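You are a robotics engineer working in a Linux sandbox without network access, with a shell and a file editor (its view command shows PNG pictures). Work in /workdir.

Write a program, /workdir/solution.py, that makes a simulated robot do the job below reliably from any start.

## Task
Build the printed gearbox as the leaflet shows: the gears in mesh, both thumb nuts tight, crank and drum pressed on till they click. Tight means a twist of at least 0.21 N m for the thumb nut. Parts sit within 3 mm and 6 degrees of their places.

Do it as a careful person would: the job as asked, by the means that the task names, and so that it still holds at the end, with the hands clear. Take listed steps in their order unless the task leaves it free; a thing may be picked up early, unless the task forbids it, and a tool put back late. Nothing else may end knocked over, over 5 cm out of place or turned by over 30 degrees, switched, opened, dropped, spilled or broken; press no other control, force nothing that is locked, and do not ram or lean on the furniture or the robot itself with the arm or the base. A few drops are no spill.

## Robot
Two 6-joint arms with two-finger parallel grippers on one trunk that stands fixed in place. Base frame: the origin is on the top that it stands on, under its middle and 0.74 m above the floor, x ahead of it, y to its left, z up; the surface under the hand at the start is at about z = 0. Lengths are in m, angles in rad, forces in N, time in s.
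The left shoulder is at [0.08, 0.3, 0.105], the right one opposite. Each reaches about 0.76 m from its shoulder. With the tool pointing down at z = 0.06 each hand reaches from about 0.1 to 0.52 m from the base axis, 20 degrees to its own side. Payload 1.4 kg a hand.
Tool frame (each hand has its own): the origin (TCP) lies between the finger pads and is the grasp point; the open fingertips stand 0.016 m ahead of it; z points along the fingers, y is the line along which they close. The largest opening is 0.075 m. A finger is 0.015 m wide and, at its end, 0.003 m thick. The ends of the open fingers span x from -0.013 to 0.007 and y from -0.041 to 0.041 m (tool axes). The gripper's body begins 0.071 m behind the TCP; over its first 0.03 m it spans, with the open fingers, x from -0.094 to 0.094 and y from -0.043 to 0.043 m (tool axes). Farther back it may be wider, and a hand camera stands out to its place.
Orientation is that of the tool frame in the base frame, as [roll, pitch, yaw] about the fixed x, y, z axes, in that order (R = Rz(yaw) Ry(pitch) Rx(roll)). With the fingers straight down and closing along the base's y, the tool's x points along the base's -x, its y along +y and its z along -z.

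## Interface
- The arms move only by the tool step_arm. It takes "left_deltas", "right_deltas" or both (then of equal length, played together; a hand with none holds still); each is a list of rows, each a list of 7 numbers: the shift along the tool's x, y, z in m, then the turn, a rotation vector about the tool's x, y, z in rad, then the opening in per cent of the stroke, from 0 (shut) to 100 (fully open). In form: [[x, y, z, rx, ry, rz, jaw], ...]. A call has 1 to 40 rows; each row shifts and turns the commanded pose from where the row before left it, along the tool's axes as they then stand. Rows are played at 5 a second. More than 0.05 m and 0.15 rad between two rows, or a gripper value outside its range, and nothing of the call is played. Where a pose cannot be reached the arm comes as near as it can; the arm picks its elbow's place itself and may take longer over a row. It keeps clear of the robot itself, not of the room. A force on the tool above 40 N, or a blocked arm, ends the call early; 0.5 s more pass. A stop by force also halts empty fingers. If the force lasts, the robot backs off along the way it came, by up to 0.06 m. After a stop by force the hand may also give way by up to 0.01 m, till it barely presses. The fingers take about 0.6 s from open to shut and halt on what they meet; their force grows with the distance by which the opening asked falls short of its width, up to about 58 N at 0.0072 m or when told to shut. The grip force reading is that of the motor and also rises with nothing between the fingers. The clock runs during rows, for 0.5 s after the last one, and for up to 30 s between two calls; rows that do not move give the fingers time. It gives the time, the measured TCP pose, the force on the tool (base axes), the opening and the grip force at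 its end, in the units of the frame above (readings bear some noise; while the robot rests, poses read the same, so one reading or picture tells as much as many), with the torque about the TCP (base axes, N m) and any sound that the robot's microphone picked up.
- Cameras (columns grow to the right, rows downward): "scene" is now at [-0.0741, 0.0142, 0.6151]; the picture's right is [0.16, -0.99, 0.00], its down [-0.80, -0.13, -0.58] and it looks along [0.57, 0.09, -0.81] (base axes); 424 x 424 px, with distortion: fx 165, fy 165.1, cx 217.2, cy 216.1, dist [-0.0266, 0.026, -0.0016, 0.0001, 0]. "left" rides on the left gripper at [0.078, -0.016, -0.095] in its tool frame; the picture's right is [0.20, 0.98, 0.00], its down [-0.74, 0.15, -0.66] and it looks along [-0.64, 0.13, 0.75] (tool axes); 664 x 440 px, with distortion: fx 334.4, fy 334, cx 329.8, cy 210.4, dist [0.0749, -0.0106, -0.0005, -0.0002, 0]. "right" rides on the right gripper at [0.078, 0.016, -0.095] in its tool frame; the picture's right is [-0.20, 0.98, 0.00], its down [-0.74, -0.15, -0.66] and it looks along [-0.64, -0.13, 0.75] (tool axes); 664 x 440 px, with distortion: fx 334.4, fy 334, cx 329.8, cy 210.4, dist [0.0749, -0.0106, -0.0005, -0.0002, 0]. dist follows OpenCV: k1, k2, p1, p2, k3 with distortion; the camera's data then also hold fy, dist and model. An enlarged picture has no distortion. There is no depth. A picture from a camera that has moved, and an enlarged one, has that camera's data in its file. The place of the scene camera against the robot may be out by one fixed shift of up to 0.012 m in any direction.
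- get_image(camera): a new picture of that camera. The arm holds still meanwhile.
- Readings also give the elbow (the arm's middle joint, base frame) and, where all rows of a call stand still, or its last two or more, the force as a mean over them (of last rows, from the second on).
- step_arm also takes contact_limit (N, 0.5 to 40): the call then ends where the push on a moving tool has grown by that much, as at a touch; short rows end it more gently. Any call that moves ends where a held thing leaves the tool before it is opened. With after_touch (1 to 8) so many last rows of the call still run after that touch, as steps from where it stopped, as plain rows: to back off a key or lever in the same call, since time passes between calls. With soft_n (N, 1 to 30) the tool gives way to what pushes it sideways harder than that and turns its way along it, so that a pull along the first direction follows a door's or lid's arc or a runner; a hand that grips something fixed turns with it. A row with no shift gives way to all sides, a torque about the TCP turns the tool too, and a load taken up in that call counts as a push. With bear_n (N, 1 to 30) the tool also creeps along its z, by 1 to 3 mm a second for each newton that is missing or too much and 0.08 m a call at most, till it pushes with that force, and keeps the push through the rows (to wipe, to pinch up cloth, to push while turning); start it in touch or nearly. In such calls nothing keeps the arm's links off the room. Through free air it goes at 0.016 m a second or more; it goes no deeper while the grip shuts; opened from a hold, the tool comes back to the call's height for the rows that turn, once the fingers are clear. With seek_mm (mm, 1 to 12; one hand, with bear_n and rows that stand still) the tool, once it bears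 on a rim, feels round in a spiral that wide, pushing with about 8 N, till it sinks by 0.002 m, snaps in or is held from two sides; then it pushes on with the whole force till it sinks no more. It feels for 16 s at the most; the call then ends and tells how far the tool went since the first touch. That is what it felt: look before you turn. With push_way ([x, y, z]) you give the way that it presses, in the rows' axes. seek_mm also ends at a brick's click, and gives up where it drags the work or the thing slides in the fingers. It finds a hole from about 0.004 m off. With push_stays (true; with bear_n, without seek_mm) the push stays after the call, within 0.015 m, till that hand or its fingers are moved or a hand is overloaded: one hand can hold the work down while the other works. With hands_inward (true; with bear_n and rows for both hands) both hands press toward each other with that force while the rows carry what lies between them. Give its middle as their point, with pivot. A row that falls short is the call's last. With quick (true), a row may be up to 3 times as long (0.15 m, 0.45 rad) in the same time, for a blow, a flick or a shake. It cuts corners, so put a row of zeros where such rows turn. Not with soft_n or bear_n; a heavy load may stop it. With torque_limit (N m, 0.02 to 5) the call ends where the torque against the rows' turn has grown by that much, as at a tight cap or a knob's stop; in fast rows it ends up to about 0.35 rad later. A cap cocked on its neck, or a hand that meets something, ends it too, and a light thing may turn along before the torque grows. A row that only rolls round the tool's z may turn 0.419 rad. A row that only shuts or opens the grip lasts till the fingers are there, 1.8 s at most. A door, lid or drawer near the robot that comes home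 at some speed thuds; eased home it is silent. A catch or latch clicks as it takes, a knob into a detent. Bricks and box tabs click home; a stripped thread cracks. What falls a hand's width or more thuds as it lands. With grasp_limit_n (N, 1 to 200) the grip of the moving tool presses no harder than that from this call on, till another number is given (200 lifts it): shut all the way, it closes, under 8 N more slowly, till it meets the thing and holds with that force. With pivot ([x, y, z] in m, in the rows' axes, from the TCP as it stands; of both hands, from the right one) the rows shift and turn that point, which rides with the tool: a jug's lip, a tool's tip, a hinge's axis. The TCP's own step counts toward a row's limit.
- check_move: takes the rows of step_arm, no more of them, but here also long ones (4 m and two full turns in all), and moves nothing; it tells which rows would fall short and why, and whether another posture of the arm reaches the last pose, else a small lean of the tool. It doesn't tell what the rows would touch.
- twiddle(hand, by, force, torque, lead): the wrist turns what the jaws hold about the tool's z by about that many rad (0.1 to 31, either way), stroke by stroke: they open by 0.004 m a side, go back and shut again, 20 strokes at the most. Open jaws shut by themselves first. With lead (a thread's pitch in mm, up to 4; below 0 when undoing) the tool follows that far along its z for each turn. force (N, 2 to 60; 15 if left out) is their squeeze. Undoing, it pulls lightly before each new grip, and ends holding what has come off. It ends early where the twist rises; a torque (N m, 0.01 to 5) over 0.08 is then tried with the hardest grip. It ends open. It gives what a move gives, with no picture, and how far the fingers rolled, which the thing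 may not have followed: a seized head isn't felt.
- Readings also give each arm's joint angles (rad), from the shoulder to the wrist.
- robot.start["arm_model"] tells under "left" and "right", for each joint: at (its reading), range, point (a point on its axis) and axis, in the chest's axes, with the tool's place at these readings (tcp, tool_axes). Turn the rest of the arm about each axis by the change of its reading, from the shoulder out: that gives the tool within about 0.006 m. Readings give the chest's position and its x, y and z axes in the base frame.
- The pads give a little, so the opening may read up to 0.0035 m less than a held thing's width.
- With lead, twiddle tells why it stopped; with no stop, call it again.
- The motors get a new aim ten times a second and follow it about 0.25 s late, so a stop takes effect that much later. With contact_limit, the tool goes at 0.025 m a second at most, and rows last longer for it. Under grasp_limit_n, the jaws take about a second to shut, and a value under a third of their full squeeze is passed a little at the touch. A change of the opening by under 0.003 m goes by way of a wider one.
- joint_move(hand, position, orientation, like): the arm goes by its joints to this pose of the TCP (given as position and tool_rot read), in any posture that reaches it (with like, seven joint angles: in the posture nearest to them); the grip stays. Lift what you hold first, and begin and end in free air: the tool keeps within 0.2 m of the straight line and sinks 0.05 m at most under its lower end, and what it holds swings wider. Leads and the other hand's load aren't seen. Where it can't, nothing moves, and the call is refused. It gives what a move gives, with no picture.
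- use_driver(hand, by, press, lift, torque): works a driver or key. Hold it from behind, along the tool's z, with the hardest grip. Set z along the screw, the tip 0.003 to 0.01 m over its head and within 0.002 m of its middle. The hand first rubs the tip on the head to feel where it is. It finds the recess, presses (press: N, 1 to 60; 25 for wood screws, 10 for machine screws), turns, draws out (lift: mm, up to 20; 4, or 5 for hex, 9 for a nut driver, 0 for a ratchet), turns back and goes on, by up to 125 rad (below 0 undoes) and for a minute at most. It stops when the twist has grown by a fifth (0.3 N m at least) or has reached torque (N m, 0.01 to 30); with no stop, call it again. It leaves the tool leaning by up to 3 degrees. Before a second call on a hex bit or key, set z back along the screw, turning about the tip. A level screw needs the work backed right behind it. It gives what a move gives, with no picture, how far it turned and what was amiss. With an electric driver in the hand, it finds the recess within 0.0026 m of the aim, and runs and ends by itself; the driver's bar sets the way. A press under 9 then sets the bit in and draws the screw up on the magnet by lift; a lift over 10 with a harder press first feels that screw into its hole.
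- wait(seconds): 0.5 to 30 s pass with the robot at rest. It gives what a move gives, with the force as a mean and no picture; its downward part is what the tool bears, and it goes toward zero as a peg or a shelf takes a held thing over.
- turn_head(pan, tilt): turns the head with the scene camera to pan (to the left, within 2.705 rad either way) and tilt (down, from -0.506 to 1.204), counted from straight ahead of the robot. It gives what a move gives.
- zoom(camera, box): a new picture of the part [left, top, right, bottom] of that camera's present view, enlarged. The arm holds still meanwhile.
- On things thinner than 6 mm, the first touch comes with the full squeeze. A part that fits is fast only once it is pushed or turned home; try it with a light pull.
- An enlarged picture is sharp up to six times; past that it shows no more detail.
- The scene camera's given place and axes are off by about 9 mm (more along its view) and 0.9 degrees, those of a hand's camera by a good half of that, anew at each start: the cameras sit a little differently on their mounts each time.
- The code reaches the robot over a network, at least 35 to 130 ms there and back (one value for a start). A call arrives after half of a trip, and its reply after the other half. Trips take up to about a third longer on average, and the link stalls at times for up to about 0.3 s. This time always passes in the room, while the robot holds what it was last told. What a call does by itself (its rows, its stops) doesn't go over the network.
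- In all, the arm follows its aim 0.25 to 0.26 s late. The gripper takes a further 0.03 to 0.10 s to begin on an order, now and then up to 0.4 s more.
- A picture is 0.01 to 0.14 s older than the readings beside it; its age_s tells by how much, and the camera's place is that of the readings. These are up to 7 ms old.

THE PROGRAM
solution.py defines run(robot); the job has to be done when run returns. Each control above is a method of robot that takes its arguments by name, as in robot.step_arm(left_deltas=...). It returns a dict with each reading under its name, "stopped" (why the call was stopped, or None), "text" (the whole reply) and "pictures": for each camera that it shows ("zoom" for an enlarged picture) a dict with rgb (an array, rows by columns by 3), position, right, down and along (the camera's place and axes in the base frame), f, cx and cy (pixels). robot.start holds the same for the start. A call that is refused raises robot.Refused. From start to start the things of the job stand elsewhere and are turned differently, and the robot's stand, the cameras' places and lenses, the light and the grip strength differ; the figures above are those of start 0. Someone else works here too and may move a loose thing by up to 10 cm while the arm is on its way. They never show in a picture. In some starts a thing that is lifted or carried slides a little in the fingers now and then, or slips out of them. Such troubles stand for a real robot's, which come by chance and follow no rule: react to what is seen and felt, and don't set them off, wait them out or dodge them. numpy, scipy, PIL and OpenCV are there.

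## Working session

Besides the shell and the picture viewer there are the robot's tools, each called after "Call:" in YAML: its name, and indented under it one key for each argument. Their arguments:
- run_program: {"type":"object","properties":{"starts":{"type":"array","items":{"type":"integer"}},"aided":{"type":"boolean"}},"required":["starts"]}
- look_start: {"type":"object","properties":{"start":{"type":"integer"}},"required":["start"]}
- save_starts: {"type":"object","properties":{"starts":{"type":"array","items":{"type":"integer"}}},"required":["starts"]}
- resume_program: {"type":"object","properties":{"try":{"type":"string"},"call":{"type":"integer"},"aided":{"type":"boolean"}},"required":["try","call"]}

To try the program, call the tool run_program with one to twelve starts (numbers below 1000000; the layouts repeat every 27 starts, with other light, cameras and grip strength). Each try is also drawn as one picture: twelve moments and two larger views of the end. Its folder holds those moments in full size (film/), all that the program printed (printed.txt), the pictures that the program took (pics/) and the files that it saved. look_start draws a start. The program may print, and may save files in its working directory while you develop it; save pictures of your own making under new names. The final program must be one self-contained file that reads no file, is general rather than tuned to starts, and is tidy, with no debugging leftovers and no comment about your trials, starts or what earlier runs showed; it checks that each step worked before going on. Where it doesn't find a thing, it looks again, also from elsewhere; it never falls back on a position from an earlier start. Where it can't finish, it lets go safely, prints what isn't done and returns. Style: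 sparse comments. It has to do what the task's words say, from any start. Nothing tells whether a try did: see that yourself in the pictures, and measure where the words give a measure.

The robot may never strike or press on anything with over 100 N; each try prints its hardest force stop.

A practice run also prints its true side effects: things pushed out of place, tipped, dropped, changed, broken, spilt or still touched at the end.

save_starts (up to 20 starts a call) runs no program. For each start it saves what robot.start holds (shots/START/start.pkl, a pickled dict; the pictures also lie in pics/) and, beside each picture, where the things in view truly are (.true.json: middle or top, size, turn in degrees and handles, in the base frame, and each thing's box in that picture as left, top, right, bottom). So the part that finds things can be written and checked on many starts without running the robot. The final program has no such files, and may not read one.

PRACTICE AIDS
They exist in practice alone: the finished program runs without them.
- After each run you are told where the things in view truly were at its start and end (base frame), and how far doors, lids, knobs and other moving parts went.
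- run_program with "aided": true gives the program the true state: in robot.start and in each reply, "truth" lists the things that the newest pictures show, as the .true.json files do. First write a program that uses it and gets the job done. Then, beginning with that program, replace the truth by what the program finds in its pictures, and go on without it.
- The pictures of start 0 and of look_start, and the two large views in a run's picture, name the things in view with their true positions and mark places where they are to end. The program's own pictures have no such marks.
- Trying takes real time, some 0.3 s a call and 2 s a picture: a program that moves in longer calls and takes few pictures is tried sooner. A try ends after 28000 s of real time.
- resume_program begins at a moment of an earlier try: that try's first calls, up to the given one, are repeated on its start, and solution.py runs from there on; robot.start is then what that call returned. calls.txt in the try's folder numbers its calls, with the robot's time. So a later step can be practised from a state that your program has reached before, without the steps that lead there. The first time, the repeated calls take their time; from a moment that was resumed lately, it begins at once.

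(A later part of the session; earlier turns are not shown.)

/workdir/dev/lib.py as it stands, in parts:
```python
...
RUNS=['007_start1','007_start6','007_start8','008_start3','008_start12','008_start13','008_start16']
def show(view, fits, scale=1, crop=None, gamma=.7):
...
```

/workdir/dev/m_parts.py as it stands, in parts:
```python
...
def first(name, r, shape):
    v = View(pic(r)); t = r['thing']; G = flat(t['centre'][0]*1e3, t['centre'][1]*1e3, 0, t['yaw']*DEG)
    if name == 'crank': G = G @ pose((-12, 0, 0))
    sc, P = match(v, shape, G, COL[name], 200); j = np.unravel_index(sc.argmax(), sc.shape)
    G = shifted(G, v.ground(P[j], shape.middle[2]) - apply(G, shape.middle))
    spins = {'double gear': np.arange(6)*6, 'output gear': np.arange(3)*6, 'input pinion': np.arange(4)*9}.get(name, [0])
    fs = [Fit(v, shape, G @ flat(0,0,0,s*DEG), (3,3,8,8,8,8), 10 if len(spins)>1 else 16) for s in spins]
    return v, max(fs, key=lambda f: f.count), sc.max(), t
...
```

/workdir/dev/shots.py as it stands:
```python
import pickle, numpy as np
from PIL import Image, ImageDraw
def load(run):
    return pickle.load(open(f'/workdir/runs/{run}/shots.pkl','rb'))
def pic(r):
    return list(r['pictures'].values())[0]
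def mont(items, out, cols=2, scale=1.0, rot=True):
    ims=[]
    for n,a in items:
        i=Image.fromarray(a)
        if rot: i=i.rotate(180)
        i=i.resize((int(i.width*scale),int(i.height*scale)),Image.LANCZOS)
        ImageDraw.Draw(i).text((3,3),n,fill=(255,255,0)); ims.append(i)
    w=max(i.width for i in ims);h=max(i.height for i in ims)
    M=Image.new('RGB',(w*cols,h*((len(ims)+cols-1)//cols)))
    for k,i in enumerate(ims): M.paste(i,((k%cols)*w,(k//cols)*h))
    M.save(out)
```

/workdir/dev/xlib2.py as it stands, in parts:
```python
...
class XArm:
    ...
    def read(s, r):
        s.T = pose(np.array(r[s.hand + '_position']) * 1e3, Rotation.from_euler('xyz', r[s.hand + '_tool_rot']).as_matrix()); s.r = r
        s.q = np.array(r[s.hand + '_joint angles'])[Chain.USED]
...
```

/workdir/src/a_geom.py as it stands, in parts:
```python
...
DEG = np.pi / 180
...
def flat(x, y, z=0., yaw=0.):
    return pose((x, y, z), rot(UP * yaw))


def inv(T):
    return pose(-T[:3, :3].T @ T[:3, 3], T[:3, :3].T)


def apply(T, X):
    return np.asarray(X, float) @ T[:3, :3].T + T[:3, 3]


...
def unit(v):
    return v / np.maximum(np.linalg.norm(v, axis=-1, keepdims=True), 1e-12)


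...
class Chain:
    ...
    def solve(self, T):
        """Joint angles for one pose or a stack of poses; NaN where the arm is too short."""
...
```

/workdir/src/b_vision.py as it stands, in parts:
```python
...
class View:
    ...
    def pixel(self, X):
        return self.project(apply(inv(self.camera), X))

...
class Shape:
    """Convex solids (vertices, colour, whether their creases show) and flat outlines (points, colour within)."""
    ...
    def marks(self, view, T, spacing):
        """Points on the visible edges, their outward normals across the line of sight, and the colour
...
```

```bash
cd /workdir && cat dev/xlib2.py dev/x3.py
```

```text
import time, pickle
np.set_printoptions(precision=2, suppress=True, linewidth=200)
LOG = open('log.txt', 'w')
def log(*a):
    print(*a, file=LOG, flush=True)
SHOTS = []
def save():
    pickle.dump(SHOTS, open('shots.pkl', 'wb'))
class XArm:
    def __init__(s, robot, hand):
        s.robot, s.hand = robot, hand
        s.chain = Chain(robot.start['arm_model'][hand], np.array(robot.start['chest position']) * 1e3)
        s.read(robot.start); s.cmd, s.jaw = s.T.copy(), 100
    def read(s, r):
        s.T = pose(np.array(r[s.hand + '_position']) * 1e3, Rotation.from_euler('xyz', r[s.hand + '_tool_rot']).as_matrix()); s.r = r
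        s.q = np.array(r[s.hand + '_joint angles'])[Chain.USED]
    def rows(s, Ts):
        out, P = [], s.cmd
        for T in Ts:
            D = inv(P) @ T; P = T
            out.append([*map(float, D[:3, 3] / 1e3), *map(float, rotvec(D[:3, :3])), s.jaw])
        return out
    def play(s, Ts, **kw):
        r = s.robot.step_arm(**{s.hand + '_deltas': s.rows(Ts)}, **kw)
        s.read(r); G = Ts[-1]
        extra = [l for l in r['text'].split('\n') if not l.startswith(('t:', 'left_', 'right_', 'chest', 'head', 'left joints allow', 'right joints allow'))]
        log(s.hand, 't %.1f' % r['t'], 'cmd', G[:3, 3], 'err', s.T[:3, 3] - G[:3, 3], 'rot', rotvec(s.T[:3, :3] @ G[:3, :3].T) / DEG, 'F', r[s.hand + '_wrist_force'], 'gap', r[s.hand + '_finger_gap'], r[s.hand + '_gripper_force'], r['stopped'], extra)
        s.cmd = s.T.copy() if r['stopped'] or 'out of reach' in r['text'] else G
        return r
    def line(s, T, step=30, hold=0, jaw=None, **kw):
        if jaw is not None: s.jaw = jaw
        w = rotvec(s.cmd[:3, :3].T @ T[:3, :3]); d = T[:3, 3] - s.cmd[:3, 3]
        n = int(max(np.linalg.norm(d) / step, np.linalg.norm(w) / 0.14)) + 1
        return s.play([pose(s.cmd[:3, 3] + d * k / n, s.cmd[:3, :3] @ rot(w * k / n)) for k in range(1, n + 1)] + [T] * hold, **kw)
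    def joint(s, T, hold=0, **kw):
        q0, q1 = s.chain.solve(s.cmd), s.chain.solve(T)
        for n in range(1, 39):
            Ts = [s.chain.forward(q0 + (q1 - q0) * k / n)[0] for k in range(1, n + 1)]
            R = np.array(s.rows(Ts))
            if np.linalg.norm(R[:, :3], axis=1).max() < 0.04 and np.linalg.norm(R[:, 3:6], axis=1).max() < 0.145: break
        return s.play(Ts + [T] * hold, **kw)
    def shot(s, name, box=None, cam=None, **meta):
        cam = cam or s.hand
        r = s.robot.get_image(camera=cam) if box is None else s.robot.zoom(camera=cam, box=[int(b) for b in box])
        r = dict(r); r.update(T=s.T, q=s.q, hand=s.hand, cam=cam, cmd=s.cmd, gap=s.r[s.hand + '_finger_gap'], **meta)
        SHOTS.append((name, r)); log('shot', name)
        return r
    def high(s, T, z=125):
        yaw = np.arctan2(-T[1, 0], -T[0, 0])
        for dt in range(0, 40, 4):
            U = pose((T[0, 3], T[1, 3], max(z, T[2, 3])), T[:3, :3]); b = np.arctan2(*(T[:2, 3] - s.chain.foot)[::-1])
            U[:3, :3] = rot(np.array([np.sin(b), -np.cos(b), 0]) * dt * DEG) @ T[:3, :3]
            if s.chain.margin(s.chain.solve(U)) > 0.02: return U
    def travel(s, T, hold=1):
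        s.line(s.high(s.cmd)); s.joint(s.high(T)); return s.line(T, hold=hold)
def run(robot):
    A = {h: XArm(robot, h) for h in ('left', 'right')}; L, R = A['left'], A['right']
    SHOTS.append(('start', dict(robot.start)))
    things = {}
    def note(r):
        for t in r.get('truth', []): things[(t['name'], round(t['centre'][0], 2), round(t['centre'][1], 2))] = t
    note(robot.start)
    def boxof(p, X, half):
        T = pose(np.array(p['position']) * 1e3, np.array([p['right'], p['down'], p['along']]).T); x = apply(inv(T), X)
        c = x[:2] / x[2] * p['f'] + [p['cx'], p['cy']]; h = half * p['f'] / x[2]
        return c, h
    sc = robot.start['pictures']['scene']
    def tiles(tag, pts):
        for i, X in enumerate(pts):
            c, h = boxof(sc, X, 210); note(L.shot(tag + str(i), np.clip([c[0] - h, c[1] - h, c[0] + h, c[1] + h], 0, 424), cam='scene'))
    tiles('tileA', [(170, 330, 0), (440, 330, 0)])
    L.joint(pose((300, 80, 150), tool_down(-0.7))); R.joint(pose((200, -450, 150), tool_down(-0.8)))
    tiles('tileB', [(170, 380, 0), (440, 380, 0)])
    L.joint(pose((240, 330, 170), tool_down(0.1)))
    tiles('tileC', [(170, 80, 0), (440, 80, 0), (170, -180, 0), (460, -180, 0)])
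    note(L.shot('whole', cam='scene'))
    base = [t for t in things.values() if t['name'] == 'gearbox base'][0]
    B = flat(base['centre'][0] * 1e3, base['centre'][1] * 1e3, 0, base['yaw'] * DEG)
    rng = np.random.default_rng(int(base['centre'][0] * 1e3))
    def near(a, p, rel, tilts, lift):
        b = np.arctan2(*(p[:2] - a.chain.foot)[::-1])
        for t in tilts:
            T = pose(p, tool_down(b + rel, t * DEG))
            if min(a.chain.margin(a.chain.solve(shifted(T, UP * k))) for k in (0, lift)) > 0.04 and a.high(T) is not None: return T
    for a in (L, R):
        for i in range(7):
            p = apply(B, (rng.uniform(-100, 100), rng.uniform(-17, 17), rng.uniform(98, 115)))
            T = near(a, p, rng.uniform(-1.2, 1.2), [0, 10, 20, 30][i % 2:], 5)
            if T is None: continue
            a.travel(T); a.shot('base', B=B)
            if i == 3:
                for d in ((4, 0, 0), (0, 4, 0), (-4, 0, 0), (0, -4, 0), (0, 0, 6), (0, 0, -6)):
                    a.line(shifted(a.cmd, d), hold=1); a.shot('base', B=B, small=d)
        for t in list(things.values()):
            p = np.array(t['centre']) * 1e3
            if t['name'] in ('gearbox base', 'gearbox leaflet', 'burnt hot end', 'new hot end', 'cooling fan'): continue
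            if (np.hypot(*(p[:2] - L.chain.foot)) < np.hypot(*(p[:2] - R.chain.foot))) != (a is L): continue
            rad = np.hypot(*(p[:2] - a.chain.foot))
            p[2] = max(t['size'][2] * 1e3 + 40, 95 if np.hypot(*(p[:2] - B[:2, 3])) < 170 else 0)
            T = near(a, p, rng.uniform(-0.6, 0.6), [0, 10, 20, 30] if rad > 200 else [-10, -20, -30], 10)
            if T is None: log('skip', t); continue
            a.travel(T); r = a.shot('wide', thing=t)
            c, h = boxof(r['pictures'][a.hand], np.array(t['centre']) * 1e3, t['size'][0] * 500 + 25)
            if t['name'] != 'gearbox cover':
                try: a.shot('part', np.clip([c[0] - 1.5 * h, c[1] - h, c[0] + 1.5 * h, c[1] + h], 0, [664, 440, 664, 440]), thing=t)
                except Exception as e: log(e)
        a.travel(pose((250, 330 if a is L else -330, 160), tool_down(0)))
        for jaw in (100, 50, 22, 0):
            a.line(a.cmd, jaw=jaw, hold=2); a.shot('fingers'); a.shot('tips', (182, 110, 482, 300))
        a.line(a.cmd, jaw=100, hold=2)
    R.travel(pose((290, -110, 150), tool_down(1.45, 42 * DEG)))
    for yaw, jaw in ((0, 100), (-0.78, 100), (-1.57, 100), (-1.57, 30), (-2.3, 30)):
        L.joint(pose((310, 120, 135), tool_down(yaw)), hold=1); L.line(L.cmd, jaw=jaw, hold=1); R.shot('side', other=L.T, ogap=L.r['left_finger_gap'])
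    SHOTS.append(('things', dict(things=list(things.values()))))
    save()
```

```bash
cd /workdir/dev && rm m_parts.pkl && cat > v1.py <<'E'
from lib import *
names=sys.argv[1].split(',')
D={}
for run in RUNS:
    for n,r in load(run):
        if n=='part': D.setdefault(r['thing']['name'],[]).append(r)
ims=[]
for nm in names:
    L=sorted(D[nm],key=lambda r:-pic(r)['f'])
    for r in L[:int(sys.argv[2])]:
        a=pic(r)['rgb']; a=(255*(a/255.)**.75).astype(np.uint8)
        ims.append((nm+' f%d'%pic(r)['f'],a[:,80:584]))
mont(ims,'../pics/a.png',3)
E
python v1.py "thumb nut,double gear" 3
```

```text
(no output)
```

View /workdir/pics/a.png

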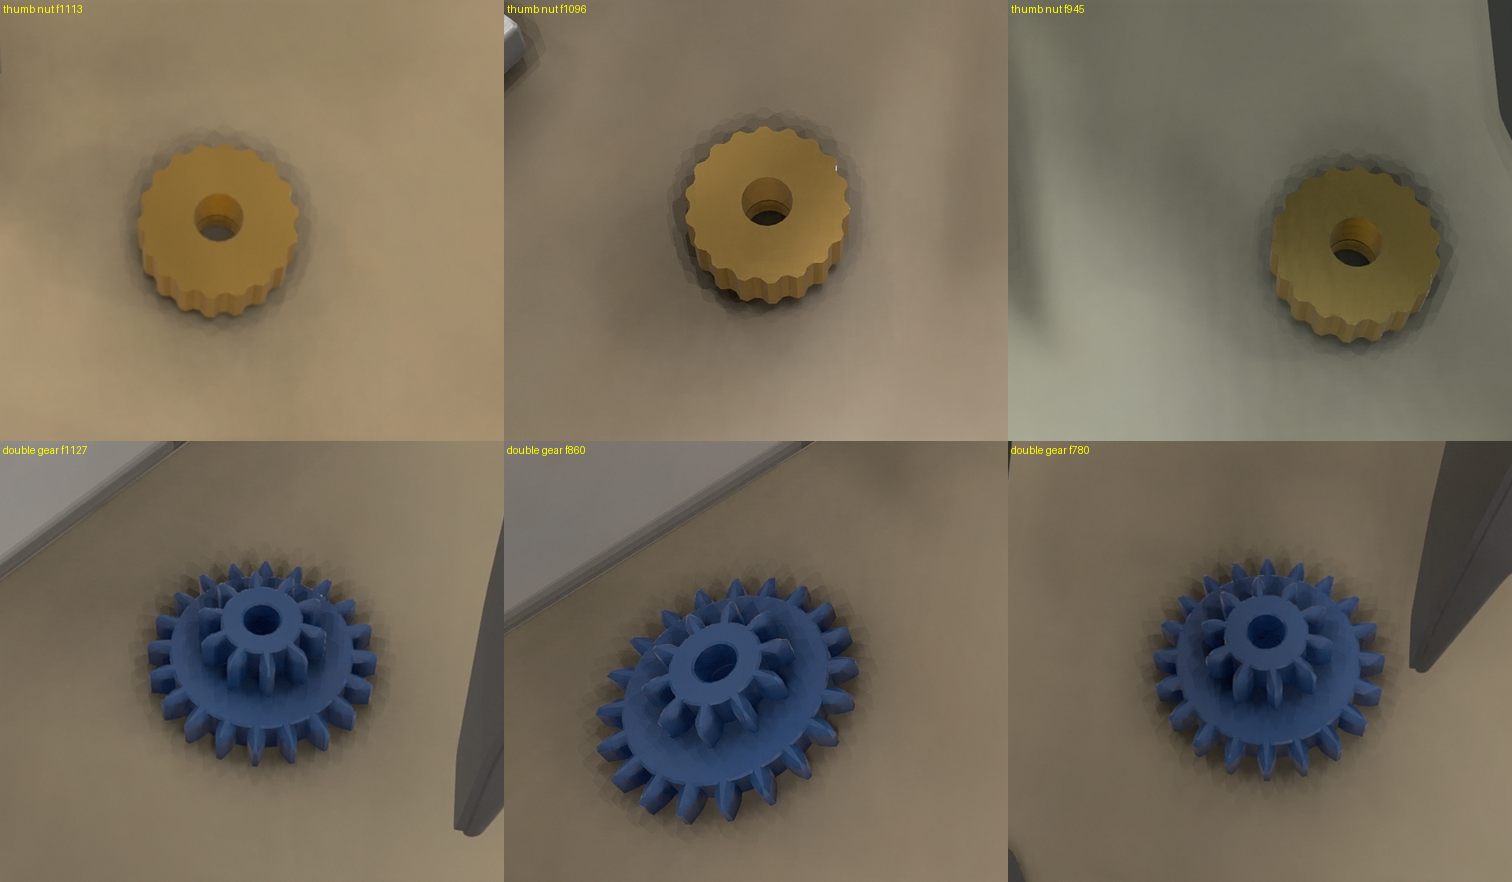

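```bash
cd /workdir/dev && python v1.py "input pinion,output gear,crank,winding drum" 2 && python - <<'E'
from PIL import Image
a=Image.open('/workdir/pics/a.png'); print(a.size)
E
```

```text
(1512, 1323)
```

View /workdir/pics/a.png

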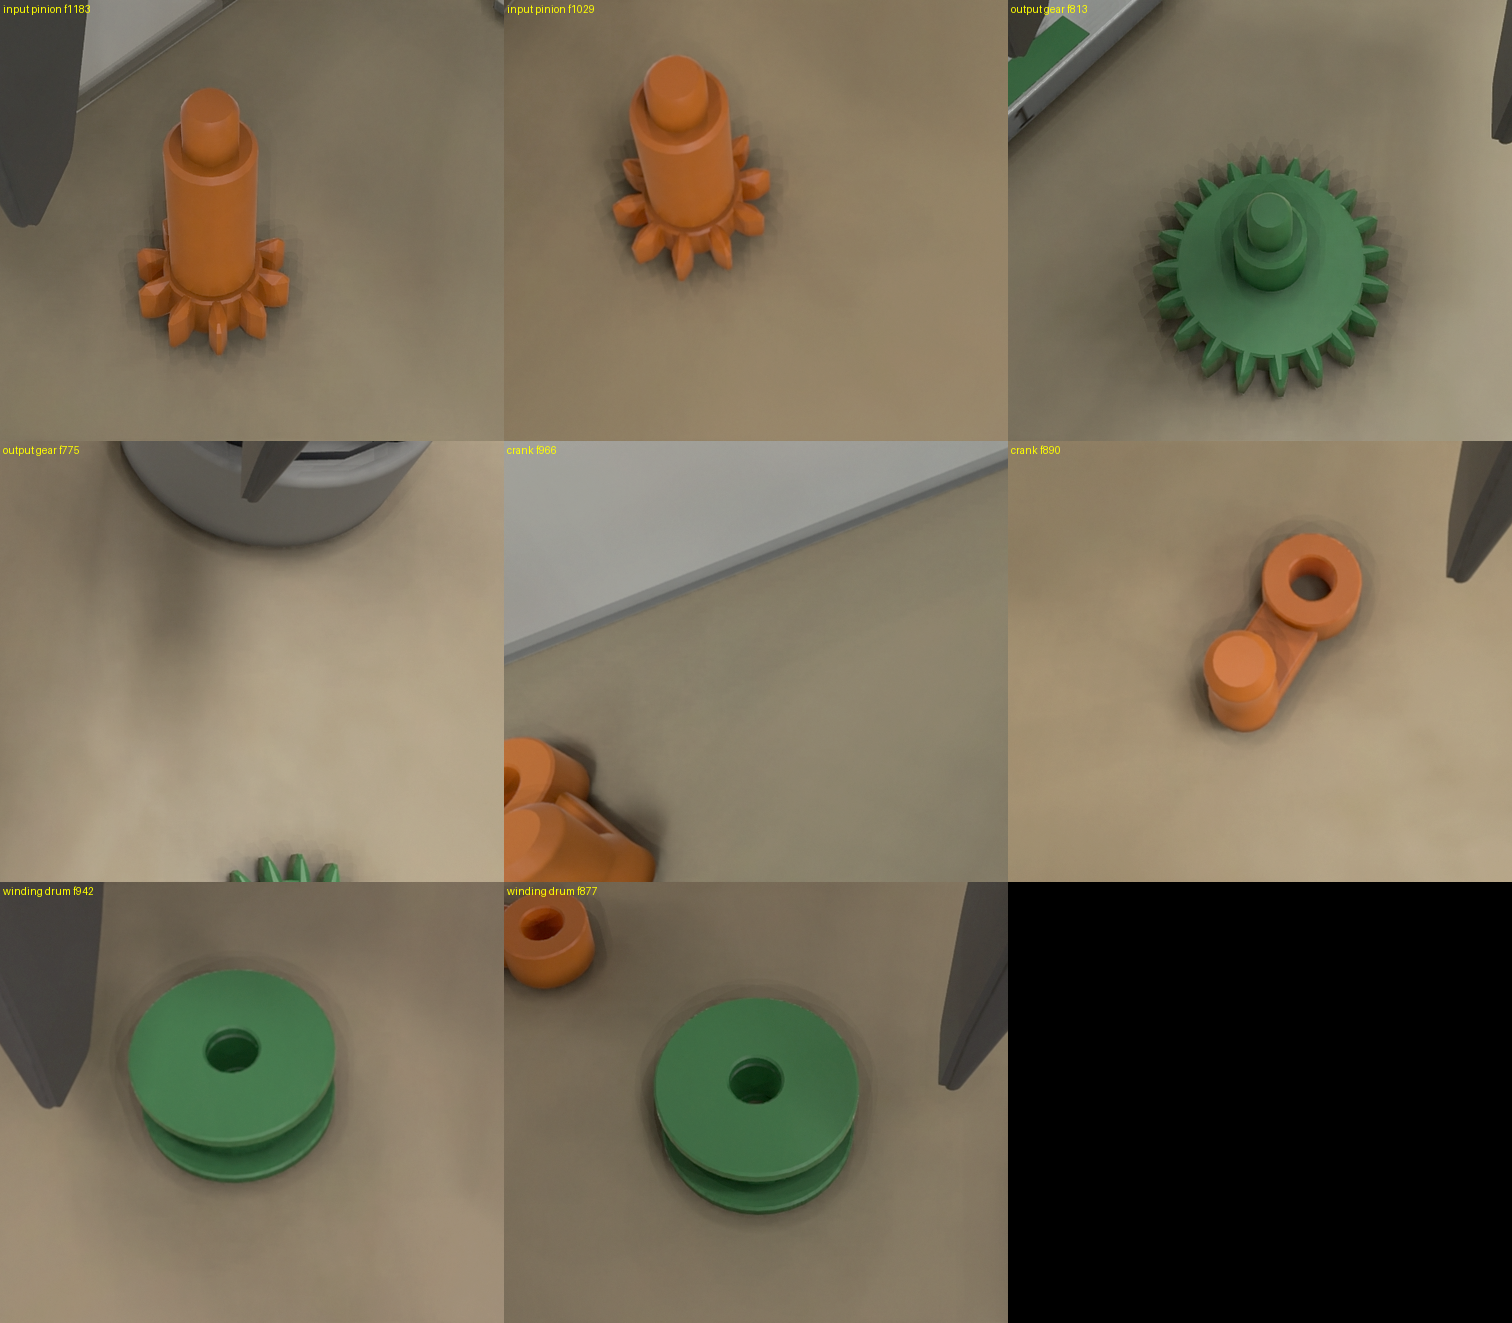

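```bash
cd /workdir/dev && cat > pmodels.py <<'E'
from lib import *
def circle(r, z, x=0., y=0., n=48):
    a = np.arange(n) * 2 * np.pi / n
    return np.c_[x + r * np.cos(a), y + r * np.sin(a), np.full(n, z)]
def lathe(profile, x=0., y=0., n=48):
    return np.vstack([circle(r, z, x, y, n) for r, z in profile])
def rod(r, z0, z1, c0=0., c1=0., x=0., y=0., n=48):
    return lathe([(r - c0, z0), (r, z0 + c0), (r, z1 - c1), (r - c1, z1)], x, y, n)
def teeth(count, sections):
    one = np.array([(r, s * w, z) for r, w, *zs in sections for s in (-1, 1) for z in zs])
    return [apply(flat(0, 0, 0, k * 2 * np.pi / count), one) for k in range(count)]
def cog(n, p, k, z):
    h = lambda a: (z - p[k+a], z + p[k+a])
    return teeth(n, [(p[k+'root']-.5, p[k+'w0'], *h('h0')), (p[k+'mid'], p[k+'w1'], *h('h1')), (p[k+'tip'], p[k+'w2'], *h('h2')), (p[k+'root']-.5, .3, *h('g0')), (p[k+'rr'], .3, *h('g1'))])
def cogp(k, root, mid, tip): return {k+a: b for a, b in dict(root=root, mid=mid, tip=tip, w0=1.7, w1=1.7, w2=.6, h0=3., h1=3., h2=2.5, g0=4.9, g1=4.7, rr=mid).items()}
def tube(h, c): return dict(c=.5, hole=4.6, r=8., h=float(h)), lambda p: Shape([(rod(p['r'], 0, p['h'], p['c'], p['c']), c, False)], [(circle(p['hole'], p['h']), None)])
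NF = 20
M = {'pillar': tube(34, 'white'), 'long spacer': tube(22, 'black'), 'short spacer': tube(11, 'yellow'),
 'thumb nut': (dict(r=14., root=13.2, w0=1.6, w1=.6, hole=4.1, h=14.), lambda p: Shape([(rod(p['root'], 0, p['h']), 'brass', False)] + [(v, 'brass', False) for v in teeth(NF, [(p['root']-.2, p['w0'], 0, p['h']), (p['r'], p['w1'], 0, p['h'])])], [(circle(p['hole'], p['h']), None)])),
 'winding drum': (dict(r=20., c=.5, t=3., waist=14., hole=5.3, h=18.), lambda p: Shape([(rod(p['r'], 0, p['t'], p['c'], p['c']), 'green', False), (rod(p['r'], p['h'] - p['t'], p['h'], p['c'], p['c']), 'green', False), (rod(p['waist'], 1, 17), 'green', False)], [(circle(p['hole'], p['h']), None)])),
 'crank': (dict(r=11., c=.8, hh=12., hole=5.3, L=28., kr=7., h=30., kc=1.5, aw=6., ah=7., kz=0., az=0.), lambda p: Shape([(rod(p['r'], 0, p['hh'], p['c'], p['c']), 'orange', False), (rod(p['kr'], p['kz'], p['h'], .5, p['kc'], p['L']), 'orange', False), (np.array([(x, y*p['aw'], z) for x in (8, p['L']) for y in (-1, 1) for z in (p['az'], p['ah'])]), 'orange', False)], [(circle(p['hole'], p['hh']), None)])),
 'input pinion': (dict(cogp('s', 9.4, 12.5, 15.), r=8., sh=44., sr=5., h=56., c=1., c2=.7), lambda p: Shape([(v, 'orange', False) for v in cog(10, p, 's', 5) + [rod(p['sroot'], 0, 10, .3, .3), rod(p['r'], 9, p['sh'], 0, p['c2']), rod(p['sr'], 40, p['h'], 0, p['c'])]])),
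 'output gear': (dict(cogp('b', 21.9, 25., 27.2), t=10., r=8., sh=22., sr=5., h=34., c=1.), lambda p: Shape([(v, 'green', False) for v in cog(20, p, 'b', 5) + [rod(p['broot'], 0, p['t'], .3, .3), rod(p['r'], 9, p['sh'], 0, .7), rod(p['sr'], 20, p['h'], 0, p['c'])]])),
 'double gear': (dict(cogp('b', 21.9, 25., 27.2), **cogp('s', 9.4, 12.5, 15.), t=10., h=22., hole=4.6, ph=0., sz=16.), lambda p: Shape([(v, 'blue', False) for v in cog(20, p, 'b', 5) + [apply(flat(0,0,0,p['ph']*DEG),v) for v in cog(10, p, 's', p['sz'])] + [rod(p['broot'], 0, p['t'], .3, .3), rod(p['sroot'], 9, p['h'], 0, .3)]], [(circle(p['hole'], p['h']), None)])),
}
COL = {'pillar': 'white', 'long spacer': 'black', 'short spacer': 'yellow', 'thumb nut': 'brass', 'winding drum': 'green', 'crank': 'orange', 'input pinion': 'orange', 'output gear': 'green', 'double gear': 'blue'}
E
cat > m_bundle.py <<'E'
from m_parts import *
from scipy.spatial import cKDTree
import pmodels
FIX = {'pillar':['r'],'long spacer':['r'],'short spacer':['r'],'thumb nut':['r'],'winding drum':['r'],'crank':['r'],'input pinion':['r'],'output gear':['r'],'double gear':['broot']}
def resid(v, shape, f):
    X, N, c = shape.marks(v, f.T, 1.0); P = v.pixel(apply(f.T, X)); n = unit(v.pixel(apply(f.T, X + .1*N)) - P)
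    i = cKDTree(np.c_[P, 4*n]).query(np.c_[f.Q, 4*f.n])[1]
    return ((f.Q - P[i]) * n[i]).sum(1)
def bundle(views, Ts, p, make, fix, its=4, step=.15):
    p = dict(p); keys = [k for k in p if k not in fix]
    for it in range(its):
        shape = make(p); fs = [Fit(v, shape, T, (3,3,8,8,8,8), 6 if it<2 else 4, spacing=3) for v, T in zip(views, Ts)]; Ts = [f.T for f in fs]
        alt = [(make({**p, k: p[k] + step}), make({**p, k: p[k] - step})) for k in keys]
        H = np.eye(len(keys)) * 10.; g = np.zeros(len(keys))
        for v, f in zip(views, fs):
            r = resid(v, shape, f); Jp = np.stack([(resid(v, b, f) - resid(v, a, f)) / (2*step) for a, b in alt], 1)
            Jp[np.abs(Jp) > 15] = 0
            Mx = inv(v.camera) @ f.T; Y = apply(Mx, f.X); push = (np.c_[f.n, -(f.n * Y[:, :2]).sum(1) / Y[:, 2]] * v.f / Y[:, 2:]) @ Mx[:3, :3]
            J = np.c_[np.cross(f.X, push), push]; w = f.weight / (1 + (r / 1.5) ** 2) ** 2
            A = J.T @ (J * w[:, None]) + np.diag([1/(.5*DEG)**2]*2+[1e-3]*4); B = J.T @ (Jp * w[:, None])
            H += Jp.T @ (Jp * w[:, None]) - B.T @ np.linalg.solve(A, B); g += Jp.T @ (w * r) - B.T @ np.linalg.solve(A, J.T @ (w * r))
        d = np.linalg.solve(H, g)
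        for k, x in zip(keys, d): p[k] += float(np.clip(x, -.6, .6))
    return p, fs, dict(zip(keys, np.sqrt(np.diag(np.linalg.inv(H)))))
if __name__ == '__main__':
    D = {}
    for run in RUNS:
        for n, r in load(run):
            if n == 'part' and r['thing']['name'] in M: D.setdefault(r['thing']['name'], []).append(r)
    ims = []
    for name in sys.argv[1].split(','):
        p, make = M[name]; best = None
        for var in ([0, 9] if name == 'double gear' else [18, 20] if name == 'thumb nut' else [0]):
            if name == 'double gear': p = dict(p, ph=float(var))
            if name == 'thumb nut': pmodels.NF = var
            o = [first(name, r, make(p)) for r in D[name][:10]]; o = [x for x in o if x[2] > .25]
            sh = np.mean([x[1].count for x in o]); print(name, var, sh, np.array([x[1].share for x in o]))
            if best is None or sh > best[0]: best = sh, var, o, p
        _, var, o, p = best
        if name == 'thumb nut': pmodels.NF = var
        o = sorted(o, key=lambda x: -x[1].share)[:7]
        p, fs, sd = bundle([x[0] for x in o], [x[1].T for x in o], p, make, FIX[name], 6)
        print(name, ', '.join('%s=%.2f(%.2f)' % (k, x, sd.get(k, 0)) for k, x in p.items()), np.array([f.share for f in fs]), flush=True)
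        ims.append((name, show(o[1][0], [fs[1]], 1.5, 450)))
    mont(ims, sys.argv[2], 3)
E
sed -i "s/spins = {/spins = {'thumb nut': np.arange(4)*5, /" m_parts.py
(time python m_bundle.py "thumb nut,double gear,pillar" ../pics/a.png > /tmp/a.txt 2>&1) 2>&1 | grep real & python m_bundle.py "winding drum,crank,input pinion,output gear,short spacer,long spacer" ../pics/b.png; wait; cat /tmp/a.txt
```

```text
winding drum 0 199.7298 [0.99 1.   1.   0.96 0.99 0.98]
winding drum r=20.00(0.00), c=0.14(0.04), t=2.15(0.06), waist=14.11(0.31), hole=5.17(0.01), h=17.28(0.07) [1.   1.   1.   0.99 0.99 0.96]
crank 0 108.257034 [0.61 0.71 0.67 0.82 0.75 0.71 0.79]
crank r=11.00(0.00), c=0.06(0.02), hh=11.03(0.07), hole=5.18(0.02), L=28.24(0.05), kr=7.08(0.02), h=29.16(0.18), kc=2.26(0.17), aw=6.81(0.04), ah=7.09(0.18), kz=-1.43(0.11), az=0.21(0.15) [0.87 0.9  0.89 0.8  0.88 0.83 0.83]
input pinion 0 151.43512 [0.77 0.67 0.71 0.69 0.71 0.56]
input pinion sroot=9.41(0.02), smid=12.25(0.05), stip=14.76(0.02), sw0=1.24(0.05), sw1=1.65(0.02), sw2=0.46(0.02), sh0=4.40(0.13), sh1=3.93(0.06), sh2=3.92(0.06), sg0=5.16(0.20), sg1=4.80(0.28), srr=12.63(0.32), r=8.00(0.00), sh=44.43(0.23), sr=4.78(0.02), h=55.76(0.24), c=1.49(0.24), c2=0.21(0.23) [0.89 0.87 0.95 0.92 0.92 0.91]
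output gear 0 196.53423 [0.58 0.58 0.54 0.69 0.61 0.64]
output gear broot=21.57(0.05), bmid=24.15(0.09), btip=27.14(0.06), bw0=2.14(0.04), bw1=1.79(0.03), bw2=0.58(0.02), bh0=3.17(0.14), bh1=3.47(0.07), bh2=3.47(0.05), bg0=5.02(0.23), bg1=4.48(0.26), brr=24.91(0.29), t=9.96(0.06), r=8.00(0.00), sh=21.99(0.15), sr=4.81(0.03), h=33.79(0.23), c=1.25(0.23) [0.95 0.92 0.87 0.9  0.84 0.83]
short spacer 0 85.464966 [1.   0.94 0.93 0.98 0.98 0.96 0.97 0.92 1.   0.4 ]
short spacer c=0.93(0.04), hole=4.72(0.01), r=8.00(0.00), h=11.83(0.08) [1.   0.98 0.99 0.97 0.97 0.97 0.96]
long spacer 0 73.256645 [0.7  0.63 0.65]
long spacer c=0.06(0.03), hole=4.42(0.02), r=8.00(0.00), h=21.37(0.14) [0.7  0.66 0.61]
real	4m56.558s
thumb nut 18 121.220604 [0.55 0.59 0.54 0.53 0.53 0.54 0.59 0.55 0.54 0.59]
thumb nut 20 94.57528 [0.39 0.48 0.42 0.39 0.33 0.42 0.35 0.39 0.33 0.41]
thumb nut r=14.00(0.00), root=13.27(0.02), w0=1.70(0.02), w1=0.63(0.02), hole=4.35(0.01), h=13.60(0.05) [0.56 0.56 0.56 0.56 0.54 0.53 0.54]
double gear 0 226.53618 [0.57 0.64 0.55 0.29 0.62 0.64 0.65 0.69 0.62 0.65]
double gear 9 264.6161 [0.68 0.64 0.57 0.39 0.62 0.63 0.65 0.68 0.63 0.65]
double gear broot=21.90(0.00), bmid=24.47(0.07), btip=27.54(0.02), bw0=2.13(0.04), bw1=1.84(0.03), bw2=0.59(0.02), bh0=3.35(0.11), bh1=3.41(0.06), bh2=3.49(0.04), bg0=5.06(0.17), bg1=4.28(0.23), brr=25.10(0.29), sroot=9.50(0.02), smid=12.35(0.06), stip=14.93(0.02), sw0=1.40(0.04), sw1=1.71(0.02), sw2=0.50(0.03), sh0=4.43(0.13), sh1=4.33(0.07), sh2=4.48(0.07), sg0=4.79(0.26), sg1=4.92(0.26), srr=12.53(0.21), t=9.97(0.05), h=21.72(0.05), hole=4.30(0.01), ph=8.96(0.04), sz=16.21(0.04) [0.98 0.96 0.91 0.95 0.97 0.95 0.92]
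pillar 0 96.06865 [0.29 0.92 0.97 0.86 0.74 0.88 0.83 0.82 0.82 0.91]
pillar c=0.72(0.04), hole=4.78(0.01), r=8.00(0.00), h=34.57(0.13) [0.96 0.92 0.92 0.88 0.87 0.83 0.82]
```

```bash
cd /workdir && cat > src/c_parts.py <<'E'


def circle(r, z, x=0., y=0., n=40):
    a = np.arange(n) * 2 * np.pi / n
    return np.c_[x + r * np.cos(a), y + r * np.sin(a), np.full(n, z)]


def rod(r, z0, z1, c0=0., c1=0., x=0., y=0., n=40):
    """A cylinder with the chamfers c0 and c1."""
    return np.vstack([circle(a, z, x, y, n) for a, z in ((r - c0, z0), (r, z0 + c0), (r, z1 - c1), (r - c1, z1))])


def box(xs, ys, zs):
    return np.array([(x, y, z) for x in xs for y in ys for z in zs], float)


def slab(x, y, z, c):
    return np.vstack([box((-x, x), (-y, y), (c, z - c)), box((c - x, x - c), (c - y, y - c), (0, z))])


def teeth(count, sections, z, phase=0.):
    """Sections of a tooth: radius, half width, half height."""
    one = np.vstack([box([r], (-w, w), (z - h, z + h)) for r, w, h in sections])
    return [apply(flat(0, 0, 0, phase + k * 2 * np.pi / count), one) for k in range(count)]


def wheel(z):
    return [rod(21.8, z, z + 10, .3, .3)] + teeth(20, [(21.3, 2.1, 3.3), (24.4, 1.8, 3.4), (27.4, .6, 3.5), (21.3, .3, 5), (25, .3, 4.4)], z + 5)


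def pinion(z, phase=0.):
    return teeth(10, [(9, 1.3, 4.4), (12.3, 1.7, 4.1), (14.85, .5, 4.2), (9, .3, 5), (12.6, .3, 4.8)], z + 5, phase)


def solid(colour, hulls, holes=()):
    return Shape([(v, colour, False) for v in hulls], [(h, None) for h in holes])


PINS = dict(zip('ABCD', [(38.1 * (k - 1.5), 0.) for k in range(4)]))
POSTS = {'threaded 1': (-105.15, -17.), 'plain 1': (-105.15, 17.), 'plain 2': (105.15, -17.), 'threaded 2': (105.15, 17.)}
SPOTS = {**PINS, **POSTS}
TOPS = {'A': 42, 'B': 54, 'C': 54, 'D': 42, 'threaded 1': 66, 'threaded 2': 66, 'plain 1': 54, 'plain 2': 54}
LABELS = [(np.array([(x0, -43, 12), (x0 + 44, -43, 12), (x0 + 44, -32, 12), (x0, -32, 12)]), c)
          for x0, c in ((-79.15, 'orange'), (35.15, 'green'))]

SHAPES = {
    'base': Shape([(slab(125, 45, 12, .5), 'grey', True)] + [(rod(4, 11, TOPS[k], 0, 1, *SPOTS[k], 24), None, False) for k in SPOTS], LABELS),
    'cover': Shape([(slab(118, 28, 8, .5), 'grey', True)], [(circle(8.6 if k in 'AD' else 4.6, 8, *SPOTS[k]), None) for k in SPOTS]),
    'pillar': solid('white', [rod(8, 0, 34, .5, .5)], [circle(4.75, 34)]),
    'long spacer': solid('black', [rod(8, 0, 22, .5, .5)], [circle(4.6, 22)]),
    'short spacer': solid('yellow', [rod(8, 0, 11, .5, .5)], [circle(4.75, 11)]),
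    'thumb nut': solid('brass', [rod(13.25, 0, 13.8)] + teeth(18, [(13.05, 1.7, 6.8), (14, .6, 6.8)], 7), [circle(4.35, 13.8)]),
    'winding drum': solid('green', [rod(20, 0, 3, .5, .5), rod(20, 15, 18, .5, .5), rod(14, 1, 17)], [circle(5.2, 18)]),
    'crank': solid('orange', [rod(11, 0, 12, .6, .6), rod(7, 0, 30, .5, 2, 28), box((8, 28), (-6.8, 6.8), (.5, 7.5))], [circle(5.2, 12)]),
    'input pinion': solid('orange', [rod(9.45, 0, 10, .3, .3), rod(8, 9, 44.5, 0, .5), rod(4.8, 40, 56, 0, 1.3)] + pinion(0)),
    'output gear': solid('green', wheel(0) + [rod(8, 9, 22.2, 0, .6), rod(4.8, 20, 34, 0, 1.3)]),
    'double gear': solid('blue', wheel(0) + [rod(9.45, 9, 22, 0, .4)] + pinion(11.2, 9 * DEG), [circle(4.3, 22)]),
}
E
cd dev && cat > t1.py <<'E'
from lib import *
D={}
for run in RUNS:
    for n,r in load(run):
        if n=='part': D.setdefault(r['thing']['name'],[]).append(r)
from m_parts import first
sh=solid('brass',[rod(13.6,0,14,n=96)],[circle(4.35,14)])
for r in D['thumb nut'][:4]:
    v,f,_,t=first('x' if 0 else 'thumb nut',r,sh)
    f=Fit(v,sh,f.T,(1,1,.01,3,3,3),4,spacing=1.5)
    k=(f.colour>=0)&(f.X[:,2]>13); a=np.arctan2(f.X[k,1],f.X[k,0]); m=f.miss[k]
    print([(n,round(abs((m*np.exp(1j*n*a)).mean()),2)) for n in range(14,26)])
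E
python t1.py
```

```text
[(14, np.float64(0.16)), (15, np.float64(0.16)), (16, np.float64(0.15)), (17, np.float64(0.52)), (18, np.float64(0.54)), (19, np.float64(0.33)), (20, np.float64(0.29)), (21, np.float64(0.17)), (22, np.float64(0.11)), (23, np.float64(0.08)), (24, np.float64(0.03)), (25, np.float64(0.06))]
[(14, np.float64(0.04)), (15, np.float64(0.11)), (16, np.float64(0.15)), (17, np.float64(0.07)), (18, np.float64(0.07)), (19, np.float64(0.2)), (20, np.float64(0.14)), (21, np.float64(0.08)), (22, np.float64(0.09)), (23, np.float64(0.05)), (24, np.float64(0.05)), (25, np.float64(0.12))]
[(14, np.float64(0.04)), (15, np.float64(0.13)), (16, np.float64(0.13)), (17, np.float64(0.36)), (18, np.float64(0.48)), (19, np.float64(0.28)), (20, np.float64(0.14)), (21, np.float64(0.13)), (22, np.float64(0.09)), (23, np.float64(0.12)), (24, np.float64(0.16)), (25, np.float64(0.03))]
[(14, np.float64(0.11)), (15, np.float64(0.16)), (16, np.float64(0.24)), (17, np.float64(0.27)), (18, np.float64(0.25)), (19, np.float64(0.13)), (20, np.float64(0.15)), (21, np.float64(0.03)), (22, np.float64(0.06)), (23, np.float64(0.07)), (24, np.float64(0.11)), (25, np.float64(0.09))]
```

```bash
cd /workdir/dev && cat > t1.py <<'E'
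from lib import *
D={}
for run in RUNS:
    for n,r in load(run):
        if n=='part': D.setdefault(r['thing']['name'],[]).append(r)
from m_parts import first
ims=[]
for N in (17,18,19):
    sh=solid('brass', [rod(13.25, 0, 13.8)] + teeth(N, [(13.05, 1.7, 6.8), (14, .6, 6.8)], 7), [circle(4.35, 13.8)])
    o=[first('thumb nut',r,sh) for r in D['thumb nut'][:4]]
    print(N,[round(x[1].share,2) for x in o]); ims.append((str(N),show(o[1][0],[o[1][1]],2.5,500)))
mont(ims,'../pics/a.png',3)
E
python t1.py
```

```text
17 [np.float32(0.4), np.float32(0.41), np.float32(0.41), np.float32(0.41)]
18 [np.float32(0.55), np.float32(0.61), np.float32(0.46), np.float32(0.56)]
19 [np.float32(0.38), np.float32(0.39), np.float32(0.39), np.float32(0.41)]
```

View /workdir/pics/a.png

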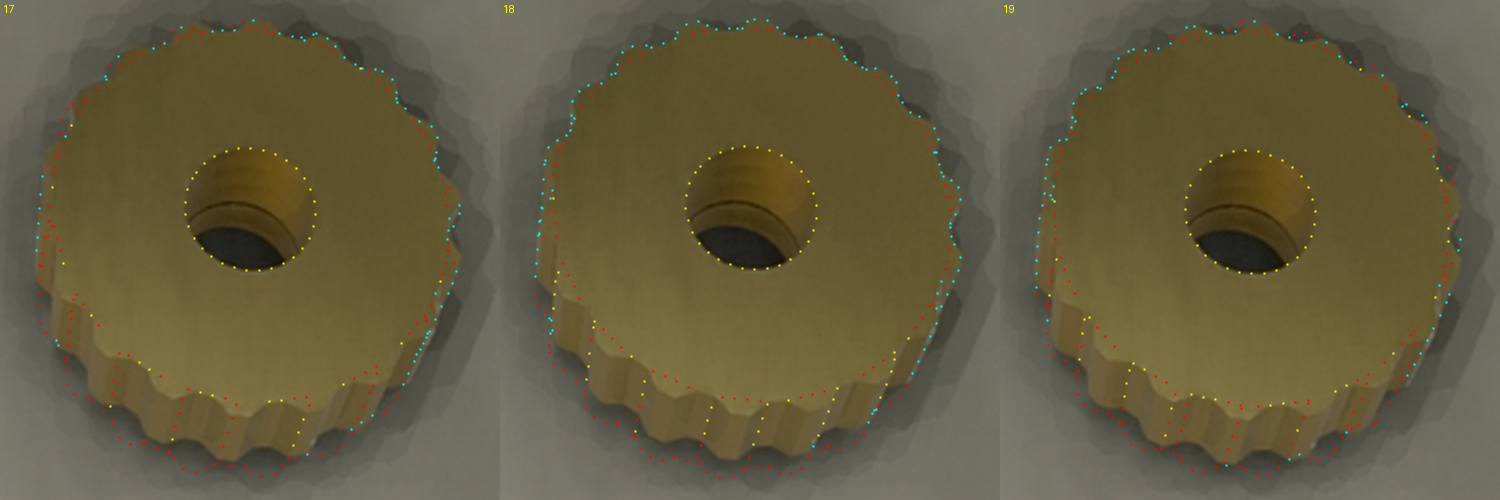

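```bash
cd /workdir/dev && cat > t1.py <<'E'
from lib import *
D={}
for run in RUNS:
    for n,r in load(run):
        if n in('part','wide'): D.setdefault((n,r['thing']['name']),[]).append(r)
from m_parts import first
ims=[]
for z0 in (3,4,5,6):
    sh=solid('brass', [rod(13.25, z0, 14),rod(8,0,8)] + teeth(18, [(13.05, 1.7, 7-z0/2), (14, .6, 7-z0/2)], 7+z0/2), [circle(4.35, 14)])
    o=[first('thumb nut',r,sh) for r in D['part','thumb nut'][:5]]
    print(z0,[round(float(x[1].share),2) for x in o])
import vis0; print(open('vis0.py').read()[:1500])
print([r['thing'] for r in D['wide','gearbox cover']][:2])
mont([(str(i),pic(r)['rgb']) for i,r in enumerate(D['wide','gearbox cover'][:4])],'../pics/a.png',2)
E
python t1.py
```

```text
3 [0.61, 0.77, 0.62, 0.64, 0.61]
4 [0.86, 0.83, 0.8, 0.83, 0.66]
5 [0.87, 0.81, 0.86, 0.86, 0.83]
6 [0.69, 0.72, 0.78, 0.81, 0.84]
import numpy as np, cv2
from scipy.spatial.transform import Rotation as Ro
def T_of(R,p):
    T=np.eye(4);T[:3,:3]=R;T[:3,3]=p;return T
def inv(T): return T_of(T[:3,:3].T,-T[:3,:3].T@T[:3,3])
def rot(w): return Ro.from_rotvec(w).as_matrix()
def ortho(R):
    u,_,v=np.linalg.svd(R);return u@v
class View:
    def __init__(s,p):
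        s.rgb=p['rgb'];s.f,s.cx,s.cy=p['f'],p['cx'],p['cy']
        if 'dist' in p:
            K=np.array([[s.f,0,s.cx],[0,p['fy'],s.cy],[0,0,1]]);K2=K.copy();K2[1,1]=s.f
            s.rgb=cv2.undistort(s.rgb,K,np.array(p['dist'],float),None,K2)
        s.T=T_of(ortho(np.array([p['right'],p['down'],p['along']]).T),p['position'])
        s.img=cv2.GaussianBlur(np.log(s.rgb.astype(np.float32)+8),(0,0),0.7)
    def px(s,X): return X[...,:2]/X[...,2:]*s.f+[s.cx,s.cy]
def seg(a,b,n):
    a,b=np.array(a,float),np.array(b,float);t=(np.arange(n)[:,None]+.5)/n
    return a+(b-a)*t,np.tile((b-a)/np.linalg.norm(b-a),(n,1))
def circ(x,y,z,r,n):
    a=np.arange(n)*2*np.pi/n
    return np.c_[x+r*np.cos(a),y+r*np.sin(a),np.full(n,z)],np.c_[-np.sin(a),np.cos(a),0*a]
def sil(x,y,r,z0,z1,eye,n):
    d=eye[:2]-[x,y];L=np.hypot(*d);a0=np.arctan2(d[1],d[0]);da=np.arccos(min(1,r/L))
    return [seg((x+r*np.cos(a),y+r*np.sin(a),z0),(x+r*np.cos(a),y+r*np.sin(a),z1),n) for a in (a0+da,a0-da)]
def hidden(X,eye,cyls,shrink=0.15):
    D=eye-X;out=np.zeros(len(X),bool)
    for x,y,r,z0,z1 in cyls:
        r-=shrink;o=X[:,:2]-[x,y];a=(D[:,:2]**2).sum(1);b=(o*D[:,:2]).sum(1);c=(o*o).
[{'name': 'gearbox cover', 'centre': [0.422, 0.062, 0.004], 'size': [0.236, 0.056, 0.008], 'yaw': -90.0, 'tilt': 0, 'foot_top_z': [0.0, 0.008]}, {'name': 'gearbox cover', 'centre': [0.168, 0.05, 0.004], 'size': [0.236, 0.056, 0.008], 'yaw': 123.0, 'tilt': 0, 'foot_top_z': [0.0, 0.008]}]
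```

View /workdir/pics/a.png

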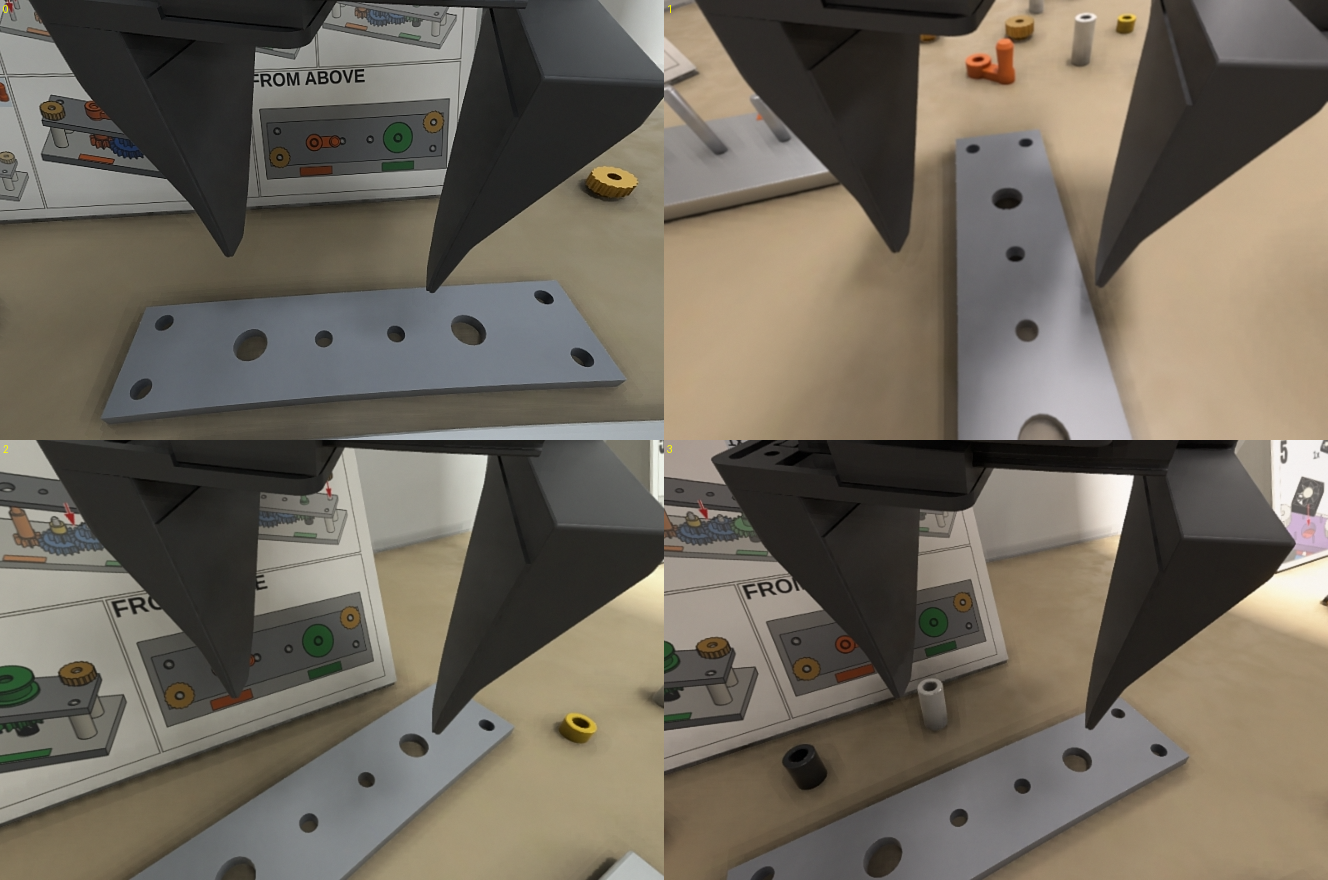

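```bash
cd /workdir/dev && sed -i "s/'thumb nut': solid.*/'thumb nut': solid('brass', [rod(13.25, 4.7, 14), rod(8, 0, 8)] + teeth(18, [(13.05, 1.7, 4.65), (14, .6, 4.65)], 9.35), [circle(4.35, 14)]),/" ../src/c_parts.py && cat >> lib.py <<'E'
def undist(p):
    if 'dist' not in p: return p
    K=np.array([[p['f'],0,p['cx']],[0,p['fy'],p['cy']],[0,0,1]]);K2=K.copy();K2[1,1]=p['f']
    q={k:v for k,v in p.items() if k!='dist'}; q['rgb']=cv2.undistort(p['rgb'],K,np.array(p['dist'],float),None,K2); return q
E
cat > t1.py <<'E'
from lib import *
S=load('008_start12'); ims=[]
for n,r in S:
    if n=='fingers' and r['hand']=='left' or n=='tips' and r['hand']=='left':
        a=undist(pic(r))['rgb']; ims.append(('%s %.1f'%(n,r['gap']*1e3),(255*(a/255.)**.5).astype(np.uint8)))
mont([ims[i] for i in (0,1,4,5)],'../pics/a.png',2,rot=False)
E
python t1.py
```

```text
(no output)
```

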